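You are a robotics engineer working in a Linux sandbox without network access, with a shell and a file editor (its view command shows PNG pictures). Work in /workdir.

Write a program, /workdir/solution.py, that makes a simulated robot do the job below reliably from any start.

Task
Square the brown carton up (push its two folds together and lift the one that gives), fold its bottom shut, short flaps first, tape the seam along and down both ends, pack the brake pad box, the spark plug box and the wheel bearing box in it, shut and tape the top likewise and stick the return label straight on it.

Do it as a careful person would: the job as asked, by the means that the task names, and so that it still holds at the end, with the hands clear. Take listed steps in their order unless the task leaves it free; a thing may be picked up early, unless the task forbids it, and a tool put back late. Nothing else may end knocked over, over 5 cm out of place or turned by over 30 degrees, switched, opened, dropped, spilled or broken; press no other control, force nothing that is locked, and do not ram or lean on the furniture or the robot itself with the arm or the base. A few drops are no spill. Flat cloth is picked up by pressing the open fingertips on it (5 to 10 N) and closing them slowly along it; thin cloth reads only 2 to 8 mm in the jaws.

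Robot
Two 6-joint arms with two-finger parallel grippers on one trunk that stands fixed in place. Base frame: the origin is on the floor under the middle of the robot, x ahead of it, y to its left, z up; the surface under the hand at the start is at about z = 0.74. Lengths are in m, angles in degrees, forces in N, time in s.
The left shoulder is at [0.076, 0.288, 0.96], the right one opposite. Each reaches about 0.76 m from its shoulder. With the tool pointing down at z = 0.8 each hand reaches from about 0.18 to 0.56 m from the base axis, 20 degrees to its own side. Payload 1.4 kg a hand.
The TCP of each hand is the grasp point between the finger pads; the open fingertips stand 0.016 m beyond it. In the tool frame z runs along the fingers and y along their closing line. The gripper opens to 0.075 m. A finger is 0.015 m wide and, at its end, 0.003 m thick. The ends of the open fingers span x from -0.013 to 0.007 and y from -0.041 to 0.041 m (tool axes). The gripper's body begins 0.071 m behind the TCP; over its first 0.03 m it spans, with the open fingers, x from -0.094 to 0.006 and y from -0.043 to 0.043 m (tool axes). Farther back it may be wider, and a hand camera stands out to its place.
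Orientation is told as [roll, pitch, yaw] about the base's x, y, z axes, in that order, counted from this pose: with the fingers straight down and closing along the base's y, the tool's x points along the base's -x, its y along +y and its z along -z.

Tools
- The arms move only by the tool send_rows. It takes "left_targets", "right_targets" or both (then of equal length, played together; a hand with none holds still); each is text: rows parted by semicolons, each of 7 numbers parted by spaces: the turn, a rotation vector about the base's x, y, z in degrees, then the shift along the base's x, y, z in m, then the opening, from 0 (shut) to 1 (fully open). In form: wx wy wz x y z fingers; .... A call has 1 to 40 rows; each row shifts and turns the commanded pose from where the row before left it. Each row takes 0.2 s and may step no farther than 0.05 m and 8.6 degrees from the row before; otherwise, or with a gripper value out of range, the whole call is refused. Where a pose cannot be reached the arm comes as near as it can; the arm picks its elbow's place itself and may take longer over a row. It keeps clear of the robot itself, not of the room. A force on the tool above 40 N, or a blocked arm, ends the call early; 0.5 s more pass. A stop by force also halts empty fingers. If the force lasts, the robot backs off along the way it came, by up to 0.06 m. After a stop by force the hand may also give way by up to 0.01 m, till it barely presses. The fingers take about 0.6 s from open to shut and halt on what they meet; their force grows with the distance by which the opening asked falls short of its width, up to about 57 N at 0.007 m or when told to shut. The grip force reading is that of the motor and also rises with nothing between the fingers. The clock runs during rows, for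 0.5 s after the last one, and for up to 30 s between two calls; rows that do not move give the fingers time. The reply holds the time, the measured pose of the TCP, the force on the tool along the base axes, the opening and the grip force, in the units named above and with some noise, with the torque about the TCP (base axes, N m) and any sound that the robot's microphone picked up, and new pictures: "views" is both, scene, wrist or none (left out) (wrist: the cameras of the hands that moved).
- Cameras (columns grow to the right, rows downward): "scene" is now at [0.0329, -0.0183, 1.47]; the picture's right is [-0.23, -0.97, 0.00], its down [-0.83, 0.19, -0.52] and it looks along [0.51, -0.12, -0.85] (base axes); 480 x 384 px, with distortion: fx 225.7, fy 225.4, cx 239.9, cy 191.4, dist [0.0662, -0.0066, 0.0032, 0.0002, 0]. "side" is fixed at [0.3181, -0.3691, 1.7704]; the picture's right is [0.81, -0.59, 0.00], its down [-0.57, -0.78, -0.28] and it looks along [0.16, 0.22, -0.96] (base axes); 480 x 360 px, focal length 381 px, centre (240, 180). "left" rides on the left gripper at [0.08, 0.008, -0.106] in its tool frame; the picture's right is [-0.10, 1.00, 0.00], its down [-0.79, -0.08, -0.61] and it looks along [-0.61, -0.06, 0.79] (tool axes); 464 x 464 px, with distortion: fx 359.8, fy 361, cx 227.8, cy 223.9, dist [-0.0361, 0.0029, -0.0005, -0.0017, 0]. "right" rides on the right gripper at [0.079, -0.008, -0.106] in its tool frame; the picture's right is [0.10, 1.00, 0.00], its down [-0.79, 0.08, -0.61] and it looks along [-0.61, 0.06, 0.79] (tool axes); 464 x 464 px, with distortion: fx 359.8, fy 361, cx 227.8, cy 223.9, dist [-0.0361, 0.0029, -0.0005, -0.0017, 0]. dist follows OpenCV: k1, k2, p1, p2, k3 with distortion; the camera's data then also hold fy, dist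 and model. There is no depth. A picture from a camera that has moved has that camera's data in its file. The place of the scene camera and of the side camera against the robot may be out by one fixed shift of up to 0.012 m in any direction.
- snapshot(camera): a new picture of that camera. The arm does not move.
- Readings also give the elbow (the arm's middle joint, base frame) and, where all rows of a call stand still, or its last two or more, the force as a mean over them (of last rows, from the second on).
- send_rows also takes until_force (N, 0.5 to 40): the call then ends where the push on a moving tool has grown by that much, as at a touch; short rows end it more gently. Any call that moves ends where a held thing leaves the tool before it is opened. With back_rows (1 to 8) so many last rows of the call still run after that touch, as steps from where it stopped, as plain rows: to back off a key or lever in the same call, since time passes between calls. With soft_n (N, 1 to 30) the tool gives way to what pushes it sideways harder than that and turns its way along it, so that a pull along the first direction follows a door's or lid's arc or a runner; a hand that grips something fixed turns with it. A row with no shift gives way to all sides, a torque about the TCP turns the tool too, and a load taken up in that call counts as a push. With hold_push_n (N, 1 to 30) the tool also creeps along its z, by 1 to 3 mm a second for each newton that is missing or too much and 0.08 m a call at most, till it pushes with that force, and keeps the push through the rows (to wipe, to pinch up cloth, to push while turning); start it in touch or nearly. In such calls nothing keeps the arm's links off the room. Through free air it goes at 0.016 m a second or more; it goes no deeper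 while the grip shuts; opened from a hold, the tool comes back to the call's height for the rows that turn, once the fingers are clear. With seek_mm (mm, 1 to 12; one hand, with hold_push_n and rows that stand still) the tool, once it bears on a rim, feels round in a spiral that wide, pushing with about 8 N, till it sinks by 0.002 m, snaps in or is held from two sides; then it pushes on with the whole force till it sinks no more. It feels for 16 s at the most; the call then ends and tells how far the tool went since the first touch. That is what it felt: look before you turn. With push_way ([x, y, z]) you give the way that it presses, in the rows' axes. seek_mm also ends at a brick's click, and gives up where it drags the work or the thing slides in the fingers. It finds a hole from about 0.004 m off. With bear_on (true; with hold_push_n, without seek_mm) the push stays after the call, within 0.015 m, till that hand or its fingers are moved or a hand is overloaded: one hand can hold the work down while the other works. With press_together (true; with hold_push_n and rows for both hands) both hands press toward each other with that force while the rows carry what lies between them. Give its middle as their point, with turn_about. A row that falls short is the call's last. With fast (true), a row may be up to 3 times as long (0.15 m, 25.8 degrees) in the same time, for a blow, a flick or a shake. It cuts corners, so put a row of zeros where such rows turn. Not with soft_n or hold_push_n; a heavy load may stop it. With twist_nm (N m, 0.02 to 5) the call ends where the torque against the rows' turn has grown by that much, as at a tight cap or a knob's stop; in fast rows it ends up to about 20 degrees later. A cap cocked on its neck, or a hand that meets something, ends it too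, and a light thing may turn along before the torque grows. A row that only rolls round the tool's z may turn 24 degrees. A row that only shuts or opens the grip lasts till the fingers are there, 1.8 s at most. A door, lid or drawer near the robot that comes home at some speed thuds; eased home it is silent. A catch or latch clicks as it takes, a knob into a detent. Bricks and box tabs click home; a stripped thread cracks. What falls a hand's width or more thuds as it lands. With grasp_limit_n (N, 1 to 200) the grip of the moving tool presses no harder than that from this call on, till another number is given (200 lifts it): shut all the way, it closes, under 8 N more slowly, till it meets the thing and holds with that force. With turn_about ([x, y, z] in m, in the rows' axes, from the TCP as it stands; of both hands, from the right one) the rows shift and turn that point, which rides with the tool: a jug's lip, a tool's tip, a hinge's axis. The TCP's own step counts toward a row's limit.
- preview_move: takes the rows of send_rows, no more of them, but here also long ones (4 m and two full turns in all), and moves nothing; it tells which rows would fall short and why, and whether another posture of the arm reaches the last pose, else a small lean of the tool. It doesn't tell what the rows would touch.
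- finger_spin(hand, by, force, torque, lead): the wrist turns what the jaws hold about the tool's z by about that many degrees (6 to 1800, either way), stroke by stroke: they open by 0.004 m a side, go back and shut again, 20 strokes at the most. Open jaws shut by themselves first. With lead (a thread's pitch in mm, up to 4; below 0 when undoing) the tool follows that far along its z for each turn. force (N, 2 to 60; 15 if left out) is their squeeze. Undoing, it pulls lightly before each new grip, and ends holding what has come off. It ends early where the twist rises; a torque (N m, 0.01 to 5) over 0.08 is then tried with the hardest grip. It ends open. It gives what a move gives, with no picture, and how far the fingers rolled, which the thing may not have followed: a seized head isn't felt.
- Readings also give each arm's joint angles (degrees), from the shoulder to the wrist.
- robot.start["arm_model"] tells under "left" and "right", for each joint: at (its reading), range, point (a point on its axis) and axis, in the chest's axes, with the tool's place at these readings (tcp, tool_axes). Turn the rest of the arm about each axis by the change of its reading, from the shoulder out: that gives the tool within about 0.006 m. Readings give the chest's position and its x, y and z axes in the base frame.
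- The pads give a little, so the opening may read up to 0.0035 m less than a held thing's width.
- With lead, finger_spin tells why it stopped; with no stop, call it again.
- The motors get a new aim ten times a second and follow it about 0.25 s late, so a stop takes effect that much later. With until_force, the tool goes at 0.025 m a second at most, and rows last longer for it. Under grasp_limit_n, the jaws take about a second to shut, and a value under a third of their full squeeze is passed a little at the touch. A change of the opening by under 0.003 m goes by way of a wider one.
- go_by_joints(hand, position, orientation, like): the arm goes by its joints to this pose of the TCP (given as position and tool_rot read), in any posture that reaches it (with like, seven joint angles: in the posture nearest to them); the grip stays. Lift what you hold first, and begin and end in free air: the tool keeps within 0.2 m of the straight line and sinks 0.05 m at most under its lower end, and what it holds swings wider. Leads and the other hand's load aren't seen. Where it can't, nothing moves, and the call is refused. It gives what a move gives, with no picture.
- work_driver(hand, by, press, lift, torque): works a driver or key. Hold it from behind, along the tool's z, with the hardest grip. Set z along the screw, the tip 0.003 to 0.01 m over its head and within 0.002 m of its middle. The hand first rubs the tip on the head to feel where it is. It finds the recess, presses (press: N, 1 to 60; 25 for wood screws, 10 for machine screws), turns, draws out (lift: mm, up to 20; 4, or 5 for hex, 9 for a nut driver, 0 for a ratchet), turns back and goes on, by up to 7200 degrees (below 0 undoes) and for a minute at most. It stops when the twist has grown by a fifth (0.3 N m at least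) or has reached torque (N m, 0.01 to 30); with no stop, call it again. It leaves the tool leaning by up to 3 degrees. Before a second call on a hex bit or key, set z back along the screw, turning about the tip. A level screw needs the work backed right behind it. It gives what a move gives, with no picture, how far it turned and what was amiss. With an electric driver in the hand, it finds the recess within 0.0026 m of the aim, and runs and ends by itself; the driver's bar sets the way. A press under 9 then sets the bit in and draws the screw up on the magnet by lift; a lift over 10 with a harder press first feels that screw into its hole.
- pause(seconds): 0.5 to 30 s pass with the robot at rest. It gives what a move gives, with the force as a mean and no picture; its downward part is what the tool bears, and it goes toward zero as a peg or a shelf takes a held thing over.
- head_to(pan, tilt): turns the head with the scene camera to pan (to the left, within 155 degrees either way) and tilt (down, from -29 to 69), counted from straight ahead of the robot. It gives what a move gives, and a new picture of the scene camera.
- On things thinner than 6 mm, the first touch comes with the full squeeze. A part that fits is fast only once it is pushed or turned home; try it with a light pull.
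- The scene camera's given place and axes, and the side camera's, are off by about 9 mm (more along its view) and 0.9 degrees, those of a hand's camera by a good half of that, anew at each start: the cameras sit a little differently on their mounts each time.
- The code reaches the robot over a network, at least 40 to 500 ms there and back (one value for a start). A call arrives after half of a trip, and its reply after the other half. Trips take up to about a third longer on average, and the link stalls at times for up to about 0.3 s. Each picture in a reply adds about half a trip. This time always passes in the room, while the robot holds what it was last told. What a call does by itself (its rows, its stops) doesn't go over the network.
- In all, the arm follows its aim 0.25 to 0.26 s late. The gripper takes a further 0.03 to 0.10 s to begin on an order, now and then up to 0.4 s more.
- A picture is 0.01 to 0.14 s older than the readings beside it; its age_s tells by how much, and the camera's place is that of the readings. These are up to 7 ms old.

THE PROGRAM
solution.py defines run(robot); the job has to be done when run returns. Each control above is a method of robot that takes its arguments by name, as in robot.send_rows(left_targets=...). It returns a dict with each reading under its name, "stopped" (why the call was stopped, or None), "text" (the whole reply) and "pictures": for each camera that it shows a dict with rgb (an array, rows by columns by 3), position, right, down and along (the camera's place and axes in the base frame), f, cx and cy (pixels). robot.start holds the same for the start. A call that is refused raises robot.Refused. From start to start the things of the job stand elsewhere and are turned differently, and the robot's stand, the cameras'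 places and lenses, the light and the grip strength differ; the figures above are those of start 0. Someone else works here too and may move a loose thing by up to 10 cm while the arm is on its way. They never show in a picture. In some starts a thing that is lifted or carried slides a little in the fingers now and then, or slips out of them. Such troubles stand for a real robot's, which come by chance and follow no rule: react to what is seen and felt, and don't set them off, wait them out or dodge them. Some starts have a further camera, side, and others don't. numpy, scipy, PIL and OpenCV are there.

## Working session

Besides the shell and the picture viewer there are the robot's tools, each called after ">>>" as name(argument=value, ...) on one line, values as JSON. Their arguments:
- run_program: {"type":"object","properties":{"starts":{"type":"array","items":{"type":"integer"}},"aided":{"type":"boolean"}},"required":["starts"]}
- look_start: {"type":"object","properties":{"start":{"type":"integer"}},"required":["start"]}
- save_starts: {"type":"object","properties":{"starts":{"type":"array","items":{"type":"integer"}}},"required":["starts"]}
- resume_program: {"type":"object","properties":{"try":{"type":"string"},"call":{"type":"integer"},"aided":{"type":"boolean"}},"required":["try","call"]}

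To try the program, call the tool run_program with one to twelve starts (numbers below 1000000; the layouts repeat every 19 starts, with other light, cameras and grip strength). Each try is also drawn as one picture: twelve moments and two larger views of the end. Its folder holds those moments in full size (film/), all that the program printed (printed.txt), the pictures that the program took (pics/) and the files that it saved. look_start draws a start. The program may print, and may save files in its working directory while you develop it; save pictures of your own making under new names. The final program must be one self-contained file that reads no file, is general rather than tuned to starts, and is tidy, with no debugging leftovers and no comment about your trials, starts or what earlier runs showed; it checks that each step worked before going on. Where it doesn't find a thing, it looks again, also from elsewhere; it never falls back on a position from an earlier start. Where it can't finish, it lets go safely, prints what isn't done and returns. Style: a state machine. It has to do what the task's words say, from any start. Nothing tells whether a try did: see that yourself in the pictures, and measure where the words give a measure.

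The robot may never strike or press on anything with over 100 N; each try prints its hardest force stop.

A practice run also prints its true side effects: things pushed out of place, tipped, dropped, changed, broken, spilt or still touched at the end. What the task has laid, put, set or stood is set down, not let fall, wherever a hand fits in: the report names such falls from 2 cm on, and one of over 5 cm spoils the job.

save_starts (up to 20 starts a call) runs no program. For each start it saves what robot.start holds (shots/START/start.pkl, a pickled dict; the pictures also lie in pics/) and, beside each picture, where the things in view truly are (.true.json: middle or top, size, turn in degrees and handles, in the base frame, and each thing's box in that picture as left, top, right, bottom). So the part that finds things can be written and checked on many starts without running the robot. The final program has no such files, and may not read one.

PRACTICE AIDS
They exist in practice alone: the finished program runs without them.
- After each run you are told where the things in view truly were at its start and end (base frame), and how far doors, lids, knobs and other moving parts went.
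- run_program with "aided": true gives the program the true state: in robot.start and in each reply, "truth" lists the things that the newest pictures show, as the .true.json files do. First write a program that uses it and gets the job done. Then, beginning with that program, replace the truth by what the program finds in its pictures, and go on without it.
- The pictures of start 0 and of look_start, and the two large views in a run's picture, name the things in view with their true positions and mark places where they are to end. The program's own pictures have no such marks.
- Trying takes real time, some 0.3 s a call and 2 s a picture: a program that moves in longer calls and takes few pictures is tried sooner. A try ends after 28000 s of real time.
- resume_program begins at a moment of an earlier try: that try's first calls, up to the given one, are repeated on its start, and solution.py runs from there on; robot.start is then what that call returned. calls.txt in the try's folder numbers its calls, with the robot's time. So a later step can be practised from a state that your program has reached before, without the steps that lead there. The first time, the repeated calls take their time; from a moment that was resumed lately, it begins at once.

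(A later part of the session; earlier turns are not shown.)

```bash
cd /workdir && sed -n 260,500p src/e_job.py
```

```text
        def tip(h, k):
            centre = vec(*(np.interp(k, [0, 0.5, 1], [stop[i] for stop in stops]) for i in (0, 1)), TABLE + 0.01)
            return centre + yawed(swing * (k - 0.5)) @ (0.1 * SIDE[h] * Y)

        axes = {h: self.best_axes(h, leanings((25, 35, 48), 10 - SIDE[h] * vec(50, 25, 75), (0, 45, -45, 90, -90)),
                                  [tip(h, k) for k in (0, 0.5, 1)], self.obstacles()) for h in HANDS}

        def pressing(k, force, height=0.0):
            return {h: (*body.bearing(h, tip(h, k) + height * Z, axes[h], -force * Z), 0) for h in HANDS}

        self.approach(pressing(0, 0, 0.04))
        body.follow(pressing(0, 7), step=0.012)
        body.follow(side_by_side([pressing(k, 7) for k in (0.25, 0.5, 0.75, 1)]), step=0.015)
        body.follow(pressing(1, 0, 0.05), step=0.02)
        self.blank = Blank(stops[-1] + yawed(swing) @ (blank.fold - middle), yawed(swing) @ blank.axes, blank.angle)
        self.see_blank()
        return 'straighten'

    def square(self):
        """Push the folds together, lift the right one, and bend the walls past square so that they spring back to it."""
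        body, blank = self.body, self.blank
        frame, first = blank.axes @ yawed(-90), blank.angle if blank.angle > 12 else 0

        fold = blank.fold

        def holding(angle, push, gap=0.0, height=0.0, down=0.0, slid=0.0):
            a, radius = math.radians(angle), np.interp(angle, [0, 25, 60, 100], [0.171, 0.168, 0.158, 0.148])
            origin, floating = fold - slid * blank.axes[:, 0], height > 0 or slid > 0
            chord = vec(0, LENGTH + WIDTH * math.cos(a), -WIDTH * math.sin(a))
            right = origin + frame @ vec(0, -LENGTH - radius * math.cos(a) - gap, radius * math.sin(a) + height - 0.004)
            left = origin + frame @ vec(0, 0.004 + gap, height + (0.012 if slid else -0.002))
            force = push * unit(chord) * (1, 1, angle > 24) - down * Z
            roll = np.interp(angle, [45, 65, 95, 120], [14, 22, 42, 60]), np.interp(angle, [25, 80], [14, 28])
            return {'left': (*body.bearing('left', left, frame @ tool(-roll[0], -10, 0), frame @ vec(0, -0.9 * force[1], -5 * (not floating))), 0),
                    'right': (*body.bearing('right', right, frame @ tool(roll[1], -10, 0), frame @ force), 0)}

        self.approach(holding(first, 0, 0.025, 0.05))
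        body.follow(holding(first, 0, 0.025, down=3), step=0.015)
        if not first:
            body.follow(side_by_side([holding(0, 8, down=2), holding(0, 20, down=1)]), step=0.006, swing=3, rest=1)
            middle = (body.tip('left') + body.tip('right')) / 2
            fold = fold + blank.axes[:, 0] * ((middle - fold) @ blank.axes[:, 0] + (LENGTH + WIDTH) / 2)
            fold[2] = body.tip('left')[2] + 0.002
            body.follow(side_by_side([holding(angle, 20) for angle in (6, 12, 18, 24)]), step=0.005, swing=3)
        pushes = {30: 12, 37: 10, 45: 8, 55: 6, 68: 5}
        body.follow(side_by_side([holding(angle, push) for angle, push in pushes.items() if angle > min(first, 60)]), step=0.008, swing=3)
        way = [holding(68, 4.5, slid=slid) for slid in (0.001, 0.06, 0.12)]
        way += [holding(angle, 3, slid=0.12) for angle in (80, 90, 100, 110, 120)]
        body.follow(side_by_side(way), step=0.008, swing=3)
        fold, hinge = (fold - (0.12 + k) * blank.axes[:, 0] for k in (0, LENGTH))
        body.shift({'left': 0.13 * blank.axes[:, 0] + 0.07 * Z}, step=0.015)

        def bending(angle, force):
            a = math.radians(angle)
            tip = hinge + frame @ vec(0, 0.025, 0) + frame @ vec(0, -math.cos(a), math.sin(a)) * 0.14
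            return body.bearing('right', tip, frame @ tool(25, -10, 0), frame @ vec(0, 0.3, -1) * force)

        body.follow({'right': [bending(125, 1), bending(135, 4), bending(140, 8)]}, step=0.008, swing=3, rest=8)
        body.follow({'right': [bending(angle, 0) for angle in (130, 115, 100, 85, 70)]}, step=0.012, swing=3)
        self.blank = Blank(fold + 0.03 * blank.axes[:, 0], blank.axes, 86)
        return 'stand_up' if abs(self.see_blank().angle - 90) < 14 else 'straighten'

    def stand_up(self):
        blank = self.blank
        middle = blank_block(blank).centre
        self.carton = Carton(middle, blank.axes @ turn(-90 * X)).settled(*middle[:2], blank.axes @ turn(-90 * X))
        self.carry_by_flap(self.place(SHORT_FLAP_PLACE))
        self.see_carton()
        return 'fold_short'

    # ------------------------------------------------------------ states: shutting

    def fold_short(self):
        """Fold the short flaps in, and on past level where there is room, so that they stay down."""
        if not self.is_at(SHORT_FLAP_PLACE, 0.03, 8):
            return self.shift_carton(SHORT_FLAP_PLACE, 'fold_short')
        body, carton = self.body, self.carton
        first, last = carton.flaps[:2], (175, 175 if self.face == 'bottom' else 108)

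        def folding(angle, force=0.0, gap=0.0, back=False):
            poses = {}
            for i, h in enumerate(HANDS):
                a = np.clip(angle, 0.59 * (last[i] - 12) - 5 if back else first[i], last[i])
                R = turn(-carton.axes[:, 0] * np.interp(a, [20, 70, 120, 170], [10, 3, 3, 10]))
                R = R @ carton.end_on(i, np.interp(a, [60, 110, 160, 175], [45, 35, 14, 4]))
                normal = carton.flap_axes(i, a)[1]
                tip = carton.touching(i, a, R, np.interp(a, [60, 140], [0.058, 0.05]), -0.008) + gap * normal
                poses[h] = (*body.bearing(h, tip, R, -force * normal), 0.6)
            return poses

        self.approach(folding(0, gap=0.025))
        body.track([folding(0, gap=0.012), folding(0, gap=0.004)], step=0.012)
        for angles in ((10, 21, 32), range(43, 100, 11), range(109, 181, 11)):
            body.follow(side_by_side([folding(a, np.interp(a, [0, 30, 150], [2, 4.5, 6])) for a in angles]), step=0.012, swing=4, rest=1)
            if body.lags(folding(angles[-1]), 0.022):
                body.follow(folding(0, gap=0.025), step=0.015)
                raise Trouble('a short flap does not go in')
        body.follow(side_by_side([folding(a, back=True) for a in (165, 145, 120, 95, 70, 50)] + [folding(50, gap=0.03, back=True)]), step=0.015)
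        carton.flaps[:2] = [0.59 * (a - 12) for a in last]
        flaps = self.see_carton().flaps
        return 'fold_long' if flaps[0] > 75 and flaps[1] > 42 else 'fold_short'

    def fold_long(self):
        """The left hand folds the near flap while the right backs the carton and keeps its short flap down; then they swap."""
        if not self.is_at(LONG_FLAP_PLACE, 0.03, 8):
            return self.shift_carton(LONG_FLAP_PLACE, 'fold_long')
        body, carton = self.body, self.carton
        toward, along, across = heading(carton.axes[:, 0]), *carton.axes.T[:2]
        job = {'left': (2, leaning(toward - 110, 40)), 'right': (3, leaning(toward + 10, 48, -20))}

        def on_flap(h, angle, force=0 * Z, gap=0.0):
            i, R = job[h]
            return (*body.bearing(h, carton.touching(i, angle, R, 0.066, -0.02) + gap * carton.flap_axes(i, angle)[1], R, force), 0)

        def straddling(height, force=0 * Z, gap=0.0, back=0.0):
            tip = carton.at(-0.085 - back, 0.03 - (WIDTH + CARD) / 2 - gap, HEIGHT / 2 - 0.004 + height)
            return (*body.bearing('right', tip, carton.end_on(1, 57), force), 0.8)

        def fold(h, brace, skew):
            angles, force, goal = np.arange(-20, 111, 2.0), 7.0, 0
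            arc = np.array([on_flap(h, a)[0] for a in angles])
            for _ in range(14):
                reached = angles[np.argmin(np.linalg.norm(arc - body.pose(h)[0], axis=1))]
                if reached > 84:
                    return
                force = np.clip(force + 0.12 * (goal - reached), 2, 14)
                goal = min(92, max(goal, reached + 18))
                radial, normal = carton.flap_axes(job[h][0], goal - 8)
                push = -force * normal - 2 * radial
                push += skew * (push @ across) * along
                body.follow({h: on_flap(h, goal, push), OTHER[h]: brace(-push * (1, 1, 0))}, step=0.015)
            raise Trouble('a long flap does not go down')

        self.approach({'right': straddling(0.04, gap=0.026, back=0.07), 'left': on_flap('left', carton.flaps[2], gap=0.025)})
        body.track([{'right': straddling(0.04, gap=0.026, back=back)} for back in (0.055, 0.03)], step=0.015)
        body.follow({'right': [straddling(0.025, -2 * Z, 0.02, 0.005), straddling(0, -5 * Z, 0.012), straddling(0, -5 * Z)],
                     'left': on_flap('left', carton.flaps[2])}, step=0.012)
        fold('left', lambda force: straddling(0, force - 5 * Z), 0.4)
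        body.follow({'left': on_flap('left', 90, -10 * Z), 'right': straddling(0, gap=0.02)}, step=0.015)
        body.follow({'right': straddling(0.04, gap=0.026, back=0.075)}, step=0.02)
        carton.flaps[:3] = 92, 92, 90
        body.bring({'right': on_flap('right', carton.flaps[3], gap=0.025)}, self.everything())
        body.follow({'right': on_flap('right', carton.flaps[3])}, step=0.012)
        fold('right', lambda force: on_flap('left', 90, 0.5 * force - 9 * Z), 0)
        body.follow({h: [on_flap(h, a) for a in (90, 70, 46)] + [on_flap(h, 46, gap=0.025)] for h in HANDS}, step=0.015)
        carton.flaps[2:] = 48, 48
        return 'take_gun' if min(self.see_carton().flaps[2:]) > 35 else 'fold_short'

    # ------------------------------------------------------------ states: taping

    def gun_holding(self, gun, force=0 * Z, weight=GUN_WEIGHT):
        """The command under which the gun in the right hand is at this pose and its roller exerts that force."""
        loads = [(gun[0] + gun[1] @ ROLLER, force), (gun[0] + gun[1] @ vec(-0.02, -0.01, 0), weight * Z)]
        return self.body.arms['right'].pushing(*compose(gun, self.grasp), loads)

    def grasp_worth(self, guns, grasp):
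        """For each list of gun poses, how well the right hand can have this grasp at all of them."""
        p, R = (np.array([[compose(gun, grasp)[k] for gun in way] for way in guns]) for k in (0, 1))
        return self.body.worth('right', p, R, [self.obstacles(without=['gun']) + [self.carton.hull()]] * p.shape[1], 0.75, margin=0.01)

    def pick_gun(self, grasp):
        body = self.body
        p, R = compose(self.gun, grasp)
        body.bring({'right': (p + 0.07 * Z, R, 0.75)}, self.everything())
        self.gun = self.eyes.gun_close_by(self.eyes.look('right'), self.gun)
        self.gun_home = self.gun_home or self.gun
        p, R = compose(self.gun, grasp)
        body.track([{'right': (p + height * Z, R)} for height in (0.055, 0.04, 0.015, 0, 0)], step=0.02)
        body.grip('right', 0, grasp_limit_n=200, rest=1)
        if not 0.012 < body.width('right') < 0.035:
            raise Trouble('the hand missed the handle of the tape gun')
        self.grasp, self.gun_place, self.gun = grasp, self.gun, None
        body.hold('right', grasp, GUN_SPHERES)
        body.follow({'right': [self.gun_holding((self.gun_place[0] + height * Z, self.gun_place[1])) for height in (0.0, 0.04)]}, step=0.015)

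    def check_grasp(self):
        self.grasp = self.eyes.gun_in_hand(self.eyes.look('right'), self.grasp)
        self.body.hold('right', self.grasp, GUN_SPHERES)

    def put_gun(self, gun):
        body = self.body
        body.travel('right', self.gun_holding((gun[0] + 0.04 * Z, gun[1])), self.everything())
        with suppress(Unseen):
            self.check_grasp()
        body.follow({'right': [self.gun_holding((gun[0] + 0.01 * Z, gun[1])), self.gun_holding((gun[0] - 0.004 * Z, gun[1]), weight=0)]}, step=0.01)
        body.grip('right', 0.75)
        body.load['right'], self.grasp, self.gun = np.zeros((0, 4)), None, gun
        body.shift({'right': 0.07 * Z}, step=0.02)

    def see_gun(self):
        self.gun = self.eyes.gun(self.overview())
        return self.gun

    def move_gun(self, goal):
        grasps = [gun_grasp(pitch, backward) for backward in (False, True) for pitch in (20, 30, 10, 40)]
        self.pick_gun(max(grasps, key=lambda grasp: min(self.grasp_worth([[self.gun, goal]], grasp)[0], 0.8)))
        self.put_gun(goal)

    def gun_rest(self):
        """A place near its own where the gun lies so that the hand can take it both ways round."""
        hub, axes = self.gun_home or self.gun
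        middle, blocks = hub + axes @ GUN_MIDDLE, [self.things['stand'], Block(vec(self.work_x, -0.2, TABLE), np.eye(3), vec(0.15, 0.19, 0.2))]
        guns = [(middle + vec(x, y, 0) - yawed(toward) @ GUN_MIDDLE, yawed(toward))
                for toward in range(35, 80, 8) for x in np.arange(-0.09, 0.04, 0.03) for y in np.arange(-0.09, 0.07, 0.03)]
        worth = np.minimum(*(self.grasp_worth([[gun] for gun in guns], gun_grasp(20, backward)) for backward in (True, False)))
        for k, gun in enumerate(guns):
            spots = np.vstack([outline(block) for block in gun_blocks(gun)])
            room = min(distance_to(spots, block).min() for block in blocks)
            beyond = max(0, middle[1] - 0.02 - gun[0][1]) + max(0, self.work_x - 0.02 - gun[0][0])
            worth[k] = min(worth[k], room / 0.02) - 2 * np.linalg.norm(gun[0] - hub) - 10 * beyond
        return guns[np.argmax(worth)]

    def take_gun(self):
        """Taping needs the hand's camera on the side of the gun's head; the wrist reaches that only once the gun is turned."""
        if not self.is_at(TAPING_PLACE, 0.025, 5):
            return self.shift_carton(TAPING_PLACE, 'take_gun')
        gun = self.see_gun()
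        if self.grasp_worth([[gun]], gun_grasp(20, True))[0] < 0.6:
            self.move_gun(self.gun_rest())
            return 'take_gun'
        self.pick_gun(gun_grasp(20, True))
        return 'tape'

    def tape(self):
        """Roll up the right end wall, along the seam and down the left end wall while the left hand holds the carton."""
        body, carton, arm = self.body, self.carton, self.body.arms['right']
        along, top = carton.axes[:, 0], HEIGHT / 2 + 0.003
        lag = np.zeros(6)

        def gun_at(station, height, lean):
            return gun_rolling(carton.at(station, 0, top + height), along, lean)

        def roll(station, height, lean, force=0 * Z, times=1):
            gun = gun_at(station, height, lean)
            for _ in range(times):
                body.follow({'right': arm.chain(arm.angles(*self.gun_holding(gun, force))[0] + lag)[:2]}, step=0.012, swing=4)
                held = compose(body.pose('right'), invert(self.grasp))
                miss = gun[0] + gun[1] @ ROLLER - held[0] - held[1] @ ROLLER
                give = unit(force) * (miss @ unit(force)) if force.any() else 0
                error = arm.angles(*compose((gun[0] - give, gun[1]), self.grasp))[0] - arm.angles(*body.pose('right'))[0]
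```

```bash
cd /workdir && cat src/a_geo.py src/b_body.py
```

```text
import math
import re
from collections import namedtuple
from contextlib import suppress
from functools import reduce

import cv2
import numpy as np
from scipy.optimize import least_squares
from scipy.spatial.transform import Rotation

X, Y, Z = np.eye(3)
HANDS = ('left', 'right')
SIDE = {'left': 1, 'right': -1}
OTHER = {'left': 'right', 'right': 'left'}
DOWN = np.diag([-1.0, 1.0, -1.0])
TIP = 0.016


# ---------------------------------------------------------------- geometry

def vec(*values):
    return np.array(values, float)


def unit(v):
    return v / np.linalg.norm(v, axis=-1, keepdims=True)


def turn(degrees):
    """The rotation matrix of a rotation vector given in degrees."""
    return Rotation.from_rotvec(np.radians(degrees)).as_matrix()


def turn_of(R):
    return np.degrees(Rotation.from_matrix(R).as_rotvec())


def yawed(degrees):
    return turn(degrees * Z)


def heading(v):
    return math.degrees(math.atan2(v[1], v[0]))


def wrap(degrees, period=360.0):
    return (degrees + period / 2) % period - period / 2


def tool(roll, pitch, yaw):
    """The tool's axes (as columns) for an orientation as the robot tells it."""
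    return Rotation.from_euler('xyz', [roll, pitch, yaw], degrees=True).as_matrix() @ DOWN


def behind(tip, R):
    """The TCP that puts the fingertips at tip."""
    return tip - TIP * R[..., 2]


def compose(a, b):
    return a[0] + a[1] @ b[0], a[1] @ b[1]


def invert(a):
    return -a[1].T @ a[0], a[1].T


Block = namedtuple('Block', 'centre axes half')


def distance_to(points, block):
    """Signed distance of points from a block."""
    d = np.abs((points - block.centre) @ block.axes) - block.half
    return np.linalg.norm(np.maximum(d, 0), axis=-1) + np.minimum(d.max(-1), 0)


def outline(block):
    """Eighty points round a block's middle plane."""
    k = np.linspace(-1, 1, 20)
    rim = np.vstack([np.c_[k, 0 * k + s, 0 * k] for s in (1, -1)] + [np.c_[0 * k + s, k, 0 * k] for s in (1, -1)])
    return block.centre + (rim * block.half) @ block.axes.T


def block_spheres(half):
    return np.array([(*((half - 0.012) * (i, j, k)), 0.015) for i in (-1, 0, 1) for j in (-1, 1) for k in (-1, 1)])


# ---------------------------------------------------------------- the arms

def hand_spheres(opening):
    """Spheres (x, y, z, radius) that cover the gripper, in tool axes. The fingertips come first."""
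    gap = 0.0375 * opening
    finger = [(-0.007, 0.001, 0.012, 0.004), (0.002, 0.001, 0.012, 0.004), (-0.017, 0.003, -0.002, 0.005),
              (0.001, 0.003, -0.002, 0.005), (-0.032, 0.005, -0.018, 0.007), (-0.016, 0.005, -0.018, 0.007),
              (0.0, 0.006, -0.018, 0.007), (-0.048, 0.008, -0.035, 0.009), (-0.025, 0.009, -0.035, 0.01),
              (-0.003, 0.011, -0.035, 0.011), (-0.072, 0.016, -0.058, 0.014), (-0.04, 0.018, -0.057, 0.016),
              (-0.007, 0.02, -0.057, 0.016)]
    spheres = [(x, s * (gap + y), z, r) for x, y, z, r in finger for s in (1, -1)]
    spheres += [(x, y, -0.083, 0.016) for x in (-0.08, -0.044, -0.008) for y in (-0.029, 0, 0.029)]
    spheres += [(-0.044, 0, z, 0.034) for z in (-0.11, -0.14, -0.17)]
    spheres += [(x, 0, -0.117, 0.009) for x in (0.005, 0.02, 0.035, 0.05, 0.065)] + [(0.087, 0, -0.113, 0.021)]
    return np.array(spheres)


class Arm:
    """Closed-form kinematics of one arm, derived from the model that the robot gives.

    Angles (radians): heading, lean of the upper arm, elbow, wrist pitch, wrist swing and wrist roll.
    """
    JOINTS = [0, 1, 3, 4, 5, 6]
    STIFFNESS = vec(80, 80, 80, 12, 12, 12)
    MOST_LEAD = 0.047

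    def __init__(self, model, chest):
        at, span, point, axis = (np.array(model[k], float)[self.JOINTS] for k in ('at', 'range', 'point', 'axis'))
        point, tcp, R = point + chest, np.array(model['tcp']) + chest, np.array(model['tool_axes']).T
        reach = np.linalg.lstsq(np.column_stack([R[:, 2], -axis[4]]), point[4] - point[5], rcond=None)[0][0]
        wrist = point[5] + reach * R[:, 2]
        self.base = vec(point[0][0], point[0][1], point[1][2])
        self.offset = np.linalg.norm(point[1] - self.base)
        self.links = np.linalg.norm([point[2] - point[1], point[3] - point[2], wrist - point[3]], axis=1)
        self.wrist = R.T @ (wrist - tcp)
        q = self.angles(tcp, R)[0]
        sense = np.sign((self.chain(q)[3] * axis).sum(1))
        self.limits = np.sort(q[:, None] + sense[:, None] * np.radians(span - at[:, None]), axis=1)
        self.errors = np.zeros(6)

    def calibrate(self, errors):
        """Note by how much the joints truly stand beyond their readings."""
        self.limits, self.errors = self.limits + (errors - self.errors)[:, None], errors

    def true(self, pose):
        return self.chain(self.angles(*pose)[0] + self.errors)[:2]

    def told(self, pose):
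        return self.chain(self.angles(*pose)[0] - self.errors)[:2]

    def angles(self, p, R):
        """The joint angles for TCP poses, and the length that the arm has to spare there."""
        w = p + R @ self.wrist - self.base
        yaw = np.arctan2(w[..., 1], w[..., 0])
        out = np.stack([np.cos(yaw), np.sin(yaw), 0 * yaw], -1)
        z = R[..., 2]
        swing = np.arcsin(np.clip((z * np.cross(Z, out)).sum(-1), -1, 1))
        pitch = np.arctan2((z * out).sum(-1), -z[..., 2])
        hinge = -out * np.cos(pitch)[..., None] - Z * np.sin(pitch)[..., None]
        roll = np.arctan2((hinge * R[..., 1]).sum(-1), (hinge * R[..., 0]).sum(-1))
        a, b, c = self.links
        r = np.hypot(w[..., 0], w[..., 1]) - self.offset - c * np.sin(pitch)
        h = w[..., 2] + c * np.cos(pitch)
        far = np.hypot(r, h)
        lean = np.arctan2(r, h) - np.arccos(np.clip((a * a + far * far - b * b) / (2 * a * far), -1, 1))
        elbow = np.pi - np.arccos(np.clip((a * a + b * b - far * far) / (2 * a * b), -1, 1))
        return np.stack([yaw, lean, elbow, np.pi - pitch - lean - elbow, swing, roll], -1), a + b - far

    def room(self, p, R):
        """Degrees left to the nearest joint limit; below zero, the pose is out of reach."""
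        q, spare = self.angles(p, R)
        to_limit = np.degrees(np.minimum(q - self.limits[:, 0], self.limits[:, 1] - q)).min(-1)
        return np.minimum(np.minimum(to_limit, spare * 1500), 80 - np.degrees(np.abs(q[..., 4])))

    def eased(self, p, R):
        """The nearest pose that keeps off the limits of the wrist and of the reach; it keeps the place if it can."""
        for _ in range(8):
            q, spare = self.angles(p, R)
            within = np.clip(q, self.limits[:, 0] + 0.04, self.limits[:, 1] - 0.04)
            if spare < 0.004:
                points = self.chain(q)[2]
                p = p + (0.0045 - spare) * unit(points[1] - points[3])
            elif np.abs(q - within).max() > 0.002:
                R = self.chain(within)[1]
            else:
                break
        return self.chain(within)[:2] if spare >= 0.004 else (p, R)

    def chain(self, q):
        """TCP, tool axes, and a point and the axis of each joint."""
        yaw, lean, elbow, bend, swing, roll = (q[..., i, None] for i in range(6))
        out = np.cos(yaw) * X + np.sin(yaw) * Y
        across = np.cross(Z, out)
        pitch = np.pi - bend - lean - elbow
        shoulder = self.base + self.offset * out
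        middle = shoulder + self.links[0] * (np.sin(lean) * out + np.cos(lean) * Z)
        end = middle + self.links[1] * (np.sin(lean + elbow) * out + np.cos(lean + elbow) * Z)
        link = np.sin(pitch) * out - np.cos(pitch) * Z
        wrist = end + self.links[2] * link
        z = np.cos(swing) * link + np.sin(swing) * across
        hinge = -np.cos(pitch) * out - np.sin(pitch) * Z
        x = np.cos(roll) * hinge - np.sin(roll) * np.cross(z, hinge)
        R = np.stack([x, np.cross(z, x), z], -1)
        points = np.stack([self.base + 0 * out, shoulder, middle, end, wrist, wrist], -2)
        return wrist - R @ self.wrist, R, points, np.stack([Z + 0 * out, across, across, across, -hinge, -z], -2)

    def pushing(self, p, R, loads):
        """The command under which the soft arm rests at (p, R) while it exerts these (point, force) loads.

        The loads are scaled down where the command would lead so far that the arm would count as blocked.
        """
        q = self.angles(p, R)[0]
        _, _, points, axes = self.chain(q)
        give = sum(np.cross(axes, at - points) @ force for at, force in loads) / self.STIFFNESS
        lead = np.linalg.norm(self.chain(q + give)[0] - p) - 0.0036 * np.linalg.norm(sum(force for _, force in loads))
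        return self.chain(q + give * self.MOST_LEAD / max(lead, self.MOST_LEAD))[:2]

    def spheres(self, q, carried):
        """Centres and radii of spheres that cover the arm and what is fixed to its tool."""
        p, R, points, axes = self.chain(q)
        _, shoulder, middle, end, wrist, _ = (points[..., i, :] for i in range(6))
        top = axes[..., 4, :]
        links = [wrist + 0.04 * top, wrist + 0.07 * top, end + 0.05 * top, end]
        links += [middle + k * (end - middle) for k in (0.8, 0.6, 0.4, 0.2, 0.0)]
        links += [shoulder + k * (middle - shoulder) for k in (0.75, 0.5, 0.25, 0.0)]
        on_tool = p[..., None, :] + carried[:, :3] @ np.swapaxes(R, -1, -2)
        radii = np.r_[carried[:, 3], 0.036, 0.036, 0.032, 0.045, [0.043] * 4, 0.06, [0.045] * 3, 0.06]
        return np.concatenate([on_tool, np.stack(links, -2)], -2), radii


class Trouble(Exception):
    """A step did not work."""


class NoWay(Trouble):
    """No collision-free way was found."""


TABLE = 0.74
FIXTURES = [Block(vec(0.5, 0, TABLE - 0.2), np.eye(3), vec(1, 2, 0.2)),
            Block(vec(-0.04, 0, 0.7), np.eye(3), vec(0.2, 0.42, 0.2)),
            Block(vec(-0.04, 0, 1.2), np.eye(3), vec(0.06, 0.05, 0.3))]


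class Body:
    """The robot's calls, the commanded poses that persist between them, and moves that keep clear of things."""

    def __init__(self, robot):
        self.robot = robot
        self.reading = robot.start
        self.arms = {h: Arm(robot.start['arm_model'][h], np.array(robot.start['chest position'])) for h in HANDS}
        self.aim = {h: self.pose(h) for h in HANDS}
        self.opening = {h: 1.0 for h in HANDS}
        self.load = {h: np.zeros((0, 4)) for h in HANDS}
        self.random = np.random.default_rng(0)

    def call(self, name, **arguments):
        try:
            reply = getattr(self.robot, name)(**arguments)
        except self.robot.Refused as refusal:
            raise Trouble('a call was refused: %s' % refusal)
        self.reading = {**self.reading, **reply}
        return reply

    def read_pose(self, h):
        return np.array(self.reading[h + '_position']), tool(*self.reading[h + '_tool_rot'])

    def pose(self, h):
        return self.arms[h].true(self.read_pose(h))

    def calibrate(self, h, errors):
        told = self.arms[h].told(self.aim[h])
        self.arms[h].calibrate(errors)
        self.aim[h] = self.arms[h].true(told)

    def force(self, h):
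        return np.array(self.reading[h + '_ft_force'])

    def width(self, h):
        return self.reading[h + '_opening']

    def follow(self, paths, step=0.04, swing=8.0, rest=0, **options):
        """Send the hands through lists of poses, side by side. A third entry in a pose sets the opening."""
        paths = {h: [path] if isinstance(path, tuple) else list(path) for h, path in paths.items()}
        rows, aims = {h: [] for h in paths}, {h: [] for h in paths}
        now, opening = {h: self.arms[h].told(self.aim[h]) for h in paths}, dict(self.opening)
        for i in range(max(map(len, paths.values()))):
            goals = {h: path[min(i, len(path) - 1)] for h, path in paths.items()}
            goals = {h: self.arms[h].told(self.arms[h].eased(*goal[:2])) + goal[2:] for h, goal in goals.items()}
            moves = {h: (turn_of(goals[h][1] @ now[h][1].T), goals[h][0] - now[h][0]) for h in paths}
            count = max(1, *(math.ceil(max(np.linalg.norm(w) / swing, np.linalg.norm(d) / step)) for w, d in moves.values()))
            for h, (w, d) in moves.items():
                opening[h] = goals[h][2] if len(goals[h]) > 2 else opening[h]
                rows[h] += [np.r_[w / count, d / count, opening[h]]] * count
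                aims[h] += [(now[h][0] + d * k / count, turn(w * k / count) @ now[h][1]) for k in range(1, count + 1)]
                now[h] = goals[h][:2]
        for h in paths:
            rows[h] += [np.r_[np.zeros(6), opening[h]]] * rest
            aims[h] += aims[h][-1:] * rest
        total = len(next(iter(rows.values())))
        for first in range(0, total, 40):
            last = min(first + 40, total)
            text = {h + '_targets': ';'.join(' '.join('%.6f' % v for v in row) for row in rows[h][first:last]) for h in paths}
            reply = self.call('send_rows', views='none', **text, **options)
            shortfalls = re.findall(r'short by ([\d.]+) m and ([\d.]+) degrees', reply['text'])
            cut_short = reply['stopped'] or any(float(far) > 0.005 or float(angle) > 5 for far, angle in shortfalls)
            for h in paths:
                self.aim[h] = self.pose(h) if cut_short else self.arms[h].true(aims[h][last - 1])
                self.opening[h] = rows[h][last - 1][6]
            if cut_short:
                raise Trouble('a move was cut short: %s' % (reply['stopped'] or 'out of reach'))

    def track(self, ways, limit=15.0, gain=0.8, loads=None, **options):
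        """Follow poses one by one, adding to each command what the soft arms lagged behind the one before."""
        lag = {h: np.zeros(6) for h in ways[0]} if loads is None else loads
        for way in ways:
            goal = {h: self.arms[h].angles(*way[h][:2])[0] for h in way}
            self.follow({h: (*self.arms[h].chain(goal[h] + lag[h])[:2], *way[h][2:]) for h in way}, **options)
            for h in way:
                lag[h] = lag[h] + gain * (goal[h] - self.arms[h].angles(*self.pose(h))[0])
                lag[h] *= min(1.0, limit / max(np.linalg.norm(self.force(h)), 1.0))
        return lag

    def lags(self, poses, distance):
        return any(np.linalg.norm(self.pose(h)[0] - pose[0]) > distance for h, pose in poses.items())

    def grip(self, h, opening, **options):
        self.follow({h: (*self.aim[h], opening)}, **options)

    def shift(self, moves, **options):
        self.follow({h: (self.aim[h][0] + d, self.aim[h][1]) for h, d in moves.items()}, **options)

    def hold(self, h, grasp, spheres):
        """Note that a hand holds a thing: the tool's pose and covering spheres, both in the thing's axes."""
        origin, axes = invert(grasp)
        self.load[h] = np.c_[origin + spheres[:, :3] @ axes.T, spheres[:, 3]]

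    def cover(self, h, opening=None):
        return np.vstack([hand_spheres(self.opening[h] if opening is None else opening), self.load[h]])

    def gaps(self, h, q, blocks, opening=None, other=None):
        """For joint angles q, each sphere's gap to the blocks and to the other arm, and the spheres' centres."""
        centres, radii = self.arms[h].spheres(q, self.cover(h, opening))
        gap = np.min([distance_to(centres, block) for block in blocks + FIXTURES], axis=0)
        gap[..., -2:] = 1.0
        if other is not False:
            arm = self.arms[OTHER[h]]
            spots, sizes = arm.spheres(arm.angles(*(other or self.pose(OTHER[h])))[0], self.cover(OTHER[h]))
            large = sizes > 0.0135
            large[:2] = True
            square = (centres ** 2).sum(-1)[..., None] + (spots[large] ** 2).sum(-1) - 2 * centres @ spots[large].T
            gap = np.minimum(gap, (np.sqrt(np.maximum(square, 0)) - sizes[large]).min(-1) - 0.01)
        return gap - radii, centres

    def route(self, h, start, goal, blocks, margin=0.025):
        """Joint angles along a way from start to goal that keeps off the blocks."""
        arm = self.arms[h]
        ends = np.array([arm.angles(*start)[0], arm.angles(*goal)[0]])
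        end_gaps, end_centres = self.gaps(h, ends, blocks)
        low, high = np.minimum(arm.limits[:, 0] + 0.1, ends.min(0)), np.maximum(arm.limits[:, 1] - 0.1, ends.max(0))
        low[2], low[4], high[4] = min(0.4, ends[:, 2].min()), min(-1.3, ends[:, 4].min()), max(1.3, ends[:, 4].max())

        def ways(vias, count):
            knots = np.concatenate([np.tile(ends[0], (len(vias), 1, 1)), vias, np.tile(ends[1], (len(vias), 1, 1))], 1)
            k = np.arange(1, count + 1)[:, None] / count
            return np.concatenate([knots[:, i, None] * (1 - k) + knots[:, i + 1, None] * k for i in range(3)], 1)

        def rate(vias, count=9):
            q = ways(vias, count)
            gap, centres = self.gaps(h, q, blocks)
            near = [end_gaps[i] + 0.25 * np.linalg.norm(centres - end_centres[i], axis=-1) for i in (0, 1)]
            lack = np.maximum(np.minimum(margin, np.minimum(*near)) - gap, 0).max(-1)
            length = np.linalg.norm(np.diff(q, axis=1, prepend=np.tile(ends[0], (len(q), 1, 1))) * [1, 1, 1, .5, .5, .3], axis=-1)
            return length.sum(1) + 150 * lack.max(1) + 300 * lack.mean(1), lack.max(1)

        straight = ends[0] + vec(1 / 3, 2 / 3)[:, None] * (ends[1] - ends[0])
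        best = straight
        if rate(best[None], 16)[1][0] > 0.003:
            lifts = [vec(0, -a, -b, 0, 0, 0) for a in (0.1, 0.3, 0.6) for b in (-0.3, 0, 0.25, 0.5)]
            pool = np.array([base + lift for base in (straight, ends) for lift in lifts] + [straight])
            for spread in (0.4, 0.3, 0.2, 0.15, 0.1, 0.07, 0.05, 0.03):
                pool = np.clip(pool, low, high)
                elite = pool[np.argsort(rate(pool)[0])[:4]]
                best = elite[0]
                if spread < 0.15 and rate(best[None], 16)[1][0] < 0.003:
                    break
                noise = self.random.normal(0, spread, (36, 2, 6)) * (self.random.random((36, 2, 6)) < 0.5)
                pool = np.concatenate([elite, np.repeat(elite, 9, 0) + noise])
            if rate(best[None], 16)[1][0] > 0.7 * margin:
                raise NoWay('no free way for the %s hand' % h)
        return np.vstack([ends[0], ways(best[None], 30)[0]])

    def travel(self, h, goal, blocks, step=0.045, swing=8.0):
        """Take one hand to a pose through free air."""
        p, R = self.arms[h].chain(self.route(h, self.aim[h], goal[:2], blocks))[:2]
        cost = np.maximum(np.linalg.norm(np.diff(p, axis=0), axis=1) / step,
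                          np.linalg.norm(turn_of(R[1:] @ R[:-1].transpose(0, 2, 1)), axis=1) / swing)
        marks, spent = [], 0
        for i, c in enumerate(cost):
            if spent + c > 1:
                marks.append(i)
                spent = 0
            spent += c
        self.follow({h: [(p[i], R[i]) for i in marks] + [goal]}, step=step * 1.02, swing=swing * 1.02)

    def climb(self, h, pose, blocks, height, opening):
        """Poses that lead up out of a narrow place, each with the most room that is to be had near the one below."""
        arm, way = self.arms[h], [pose]
        while way[-1][0][2] < height:
            change = np.zeros(6)
            for spread in (1, 0.6, 0.3, 0.15):
                trials = np.vstack([change, change + self.random.normal(0, spread, (100, 6)) * (1, 1, 0, 1, 1, 1)])
                p, R = way[-1][0] + 0.03 * Z + 0.008 * trials[:, :3], turn(4 * trials[:, 3:]) @ way[-1][1]
                gap = self.gaps(h, arm.angles(p, R)[0], blocks, opening, False)[0].min(-1)
                merit = np.minimum(gap, 0.025) + 0.003 * np.minimum(arm.room(p, R) - 6, 0) - 0.001 * (trials ** 2).sum(1)
                change = trials[np.argmax(merit)]
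            way.append((p[np.argmax(merit)], R[np.argmax(merit)]))
        return way

    def worth(self, h, p, R, scenes, opening=None, others=None, margin=0.015, touching=True):
        """How good each way (first axis) through poses (second axis) is: 1 for ample room, below 0 for none.

        scenes holds the blocks at each pose. Fingers that are touching need less room toward their tips.
        """
        room = self.arms[h].room(p, R).min(-1)
        worth = np.minimum(room / 10, 1.0) - 5 * (room < 2)
        able = np.nonzero(room >= 2)[0]
        for k, blocks in enumerate(scenes if len(able) else []):
            q = self.arms[h].angles(p[able, k], R[able, k])[0]
            gap = self.gaps(h, q, blocks, opening, others[k] if others else False)[0]
            need = np.full(gap.shape[-1], margin)
            if touching:
                gap[:, :4] = 1.0
                need[4:26] = np.minimum(margin, 0.15 * (TIP - hand_spheres(0)[4:26, 2]))
            worth[able] = np.minimum(worth[able], (gap / need).min(-1))
        return worth

    def bearing(self, h, tip, R, force):
        """The command under which the fingertips rest at tip and exert that force."""
        return self.arms[h].pushing(behind(tip, R), R, [(tip, force)])

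    def tip(self, h):
        p, R = self.pose(h)
        return p + TIP * R[:, 2]

    def bring(self, goals, blocks):
        """Take the hands to their poses one after the other, setting the opening first."""
        for order in (list(goals), list(goals)[::-1]):
            try:
                for h in order:
                    if len(goals[h]) > 2 and abs(goals[h][2] - self.opening[h]) > 0.01:
                        self.opening[h] = goals[h][2]
                    if np.linalg.norm(goals[h][0] - self.aim[h][0]) + np.abs(goals[h][1] - self.aim[h][1]).sum() > 1e-3:
                        self.travel(h, goals[h], blocks)
                return
            except NoWay as trouble:
                failure = trouble
        raise failure


def side_by_side(ways):
    """A list of poses for each hand, from a list of moments that each hold a pose for each hand."""
    return {h: [way[h] for way in ways] for h in ways[0]}


def leaning(toward, tilt, spin=0):
    return leanings([tilt], [toward], [spin])[0]


def leanings(tilts, headings, spins):
    """Tool axes for each tilt from straight down, toward each heading, with each spin about the fingers."""
    grid = np.array(np.meshgrid(headings, tilts, spins, indexing='ij')).reshape(3, -1).T
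    return Rotation.from_euler('ZYZ', grid * [1, -1, 1], degrees=True).as_matrix() @ DOWN
```

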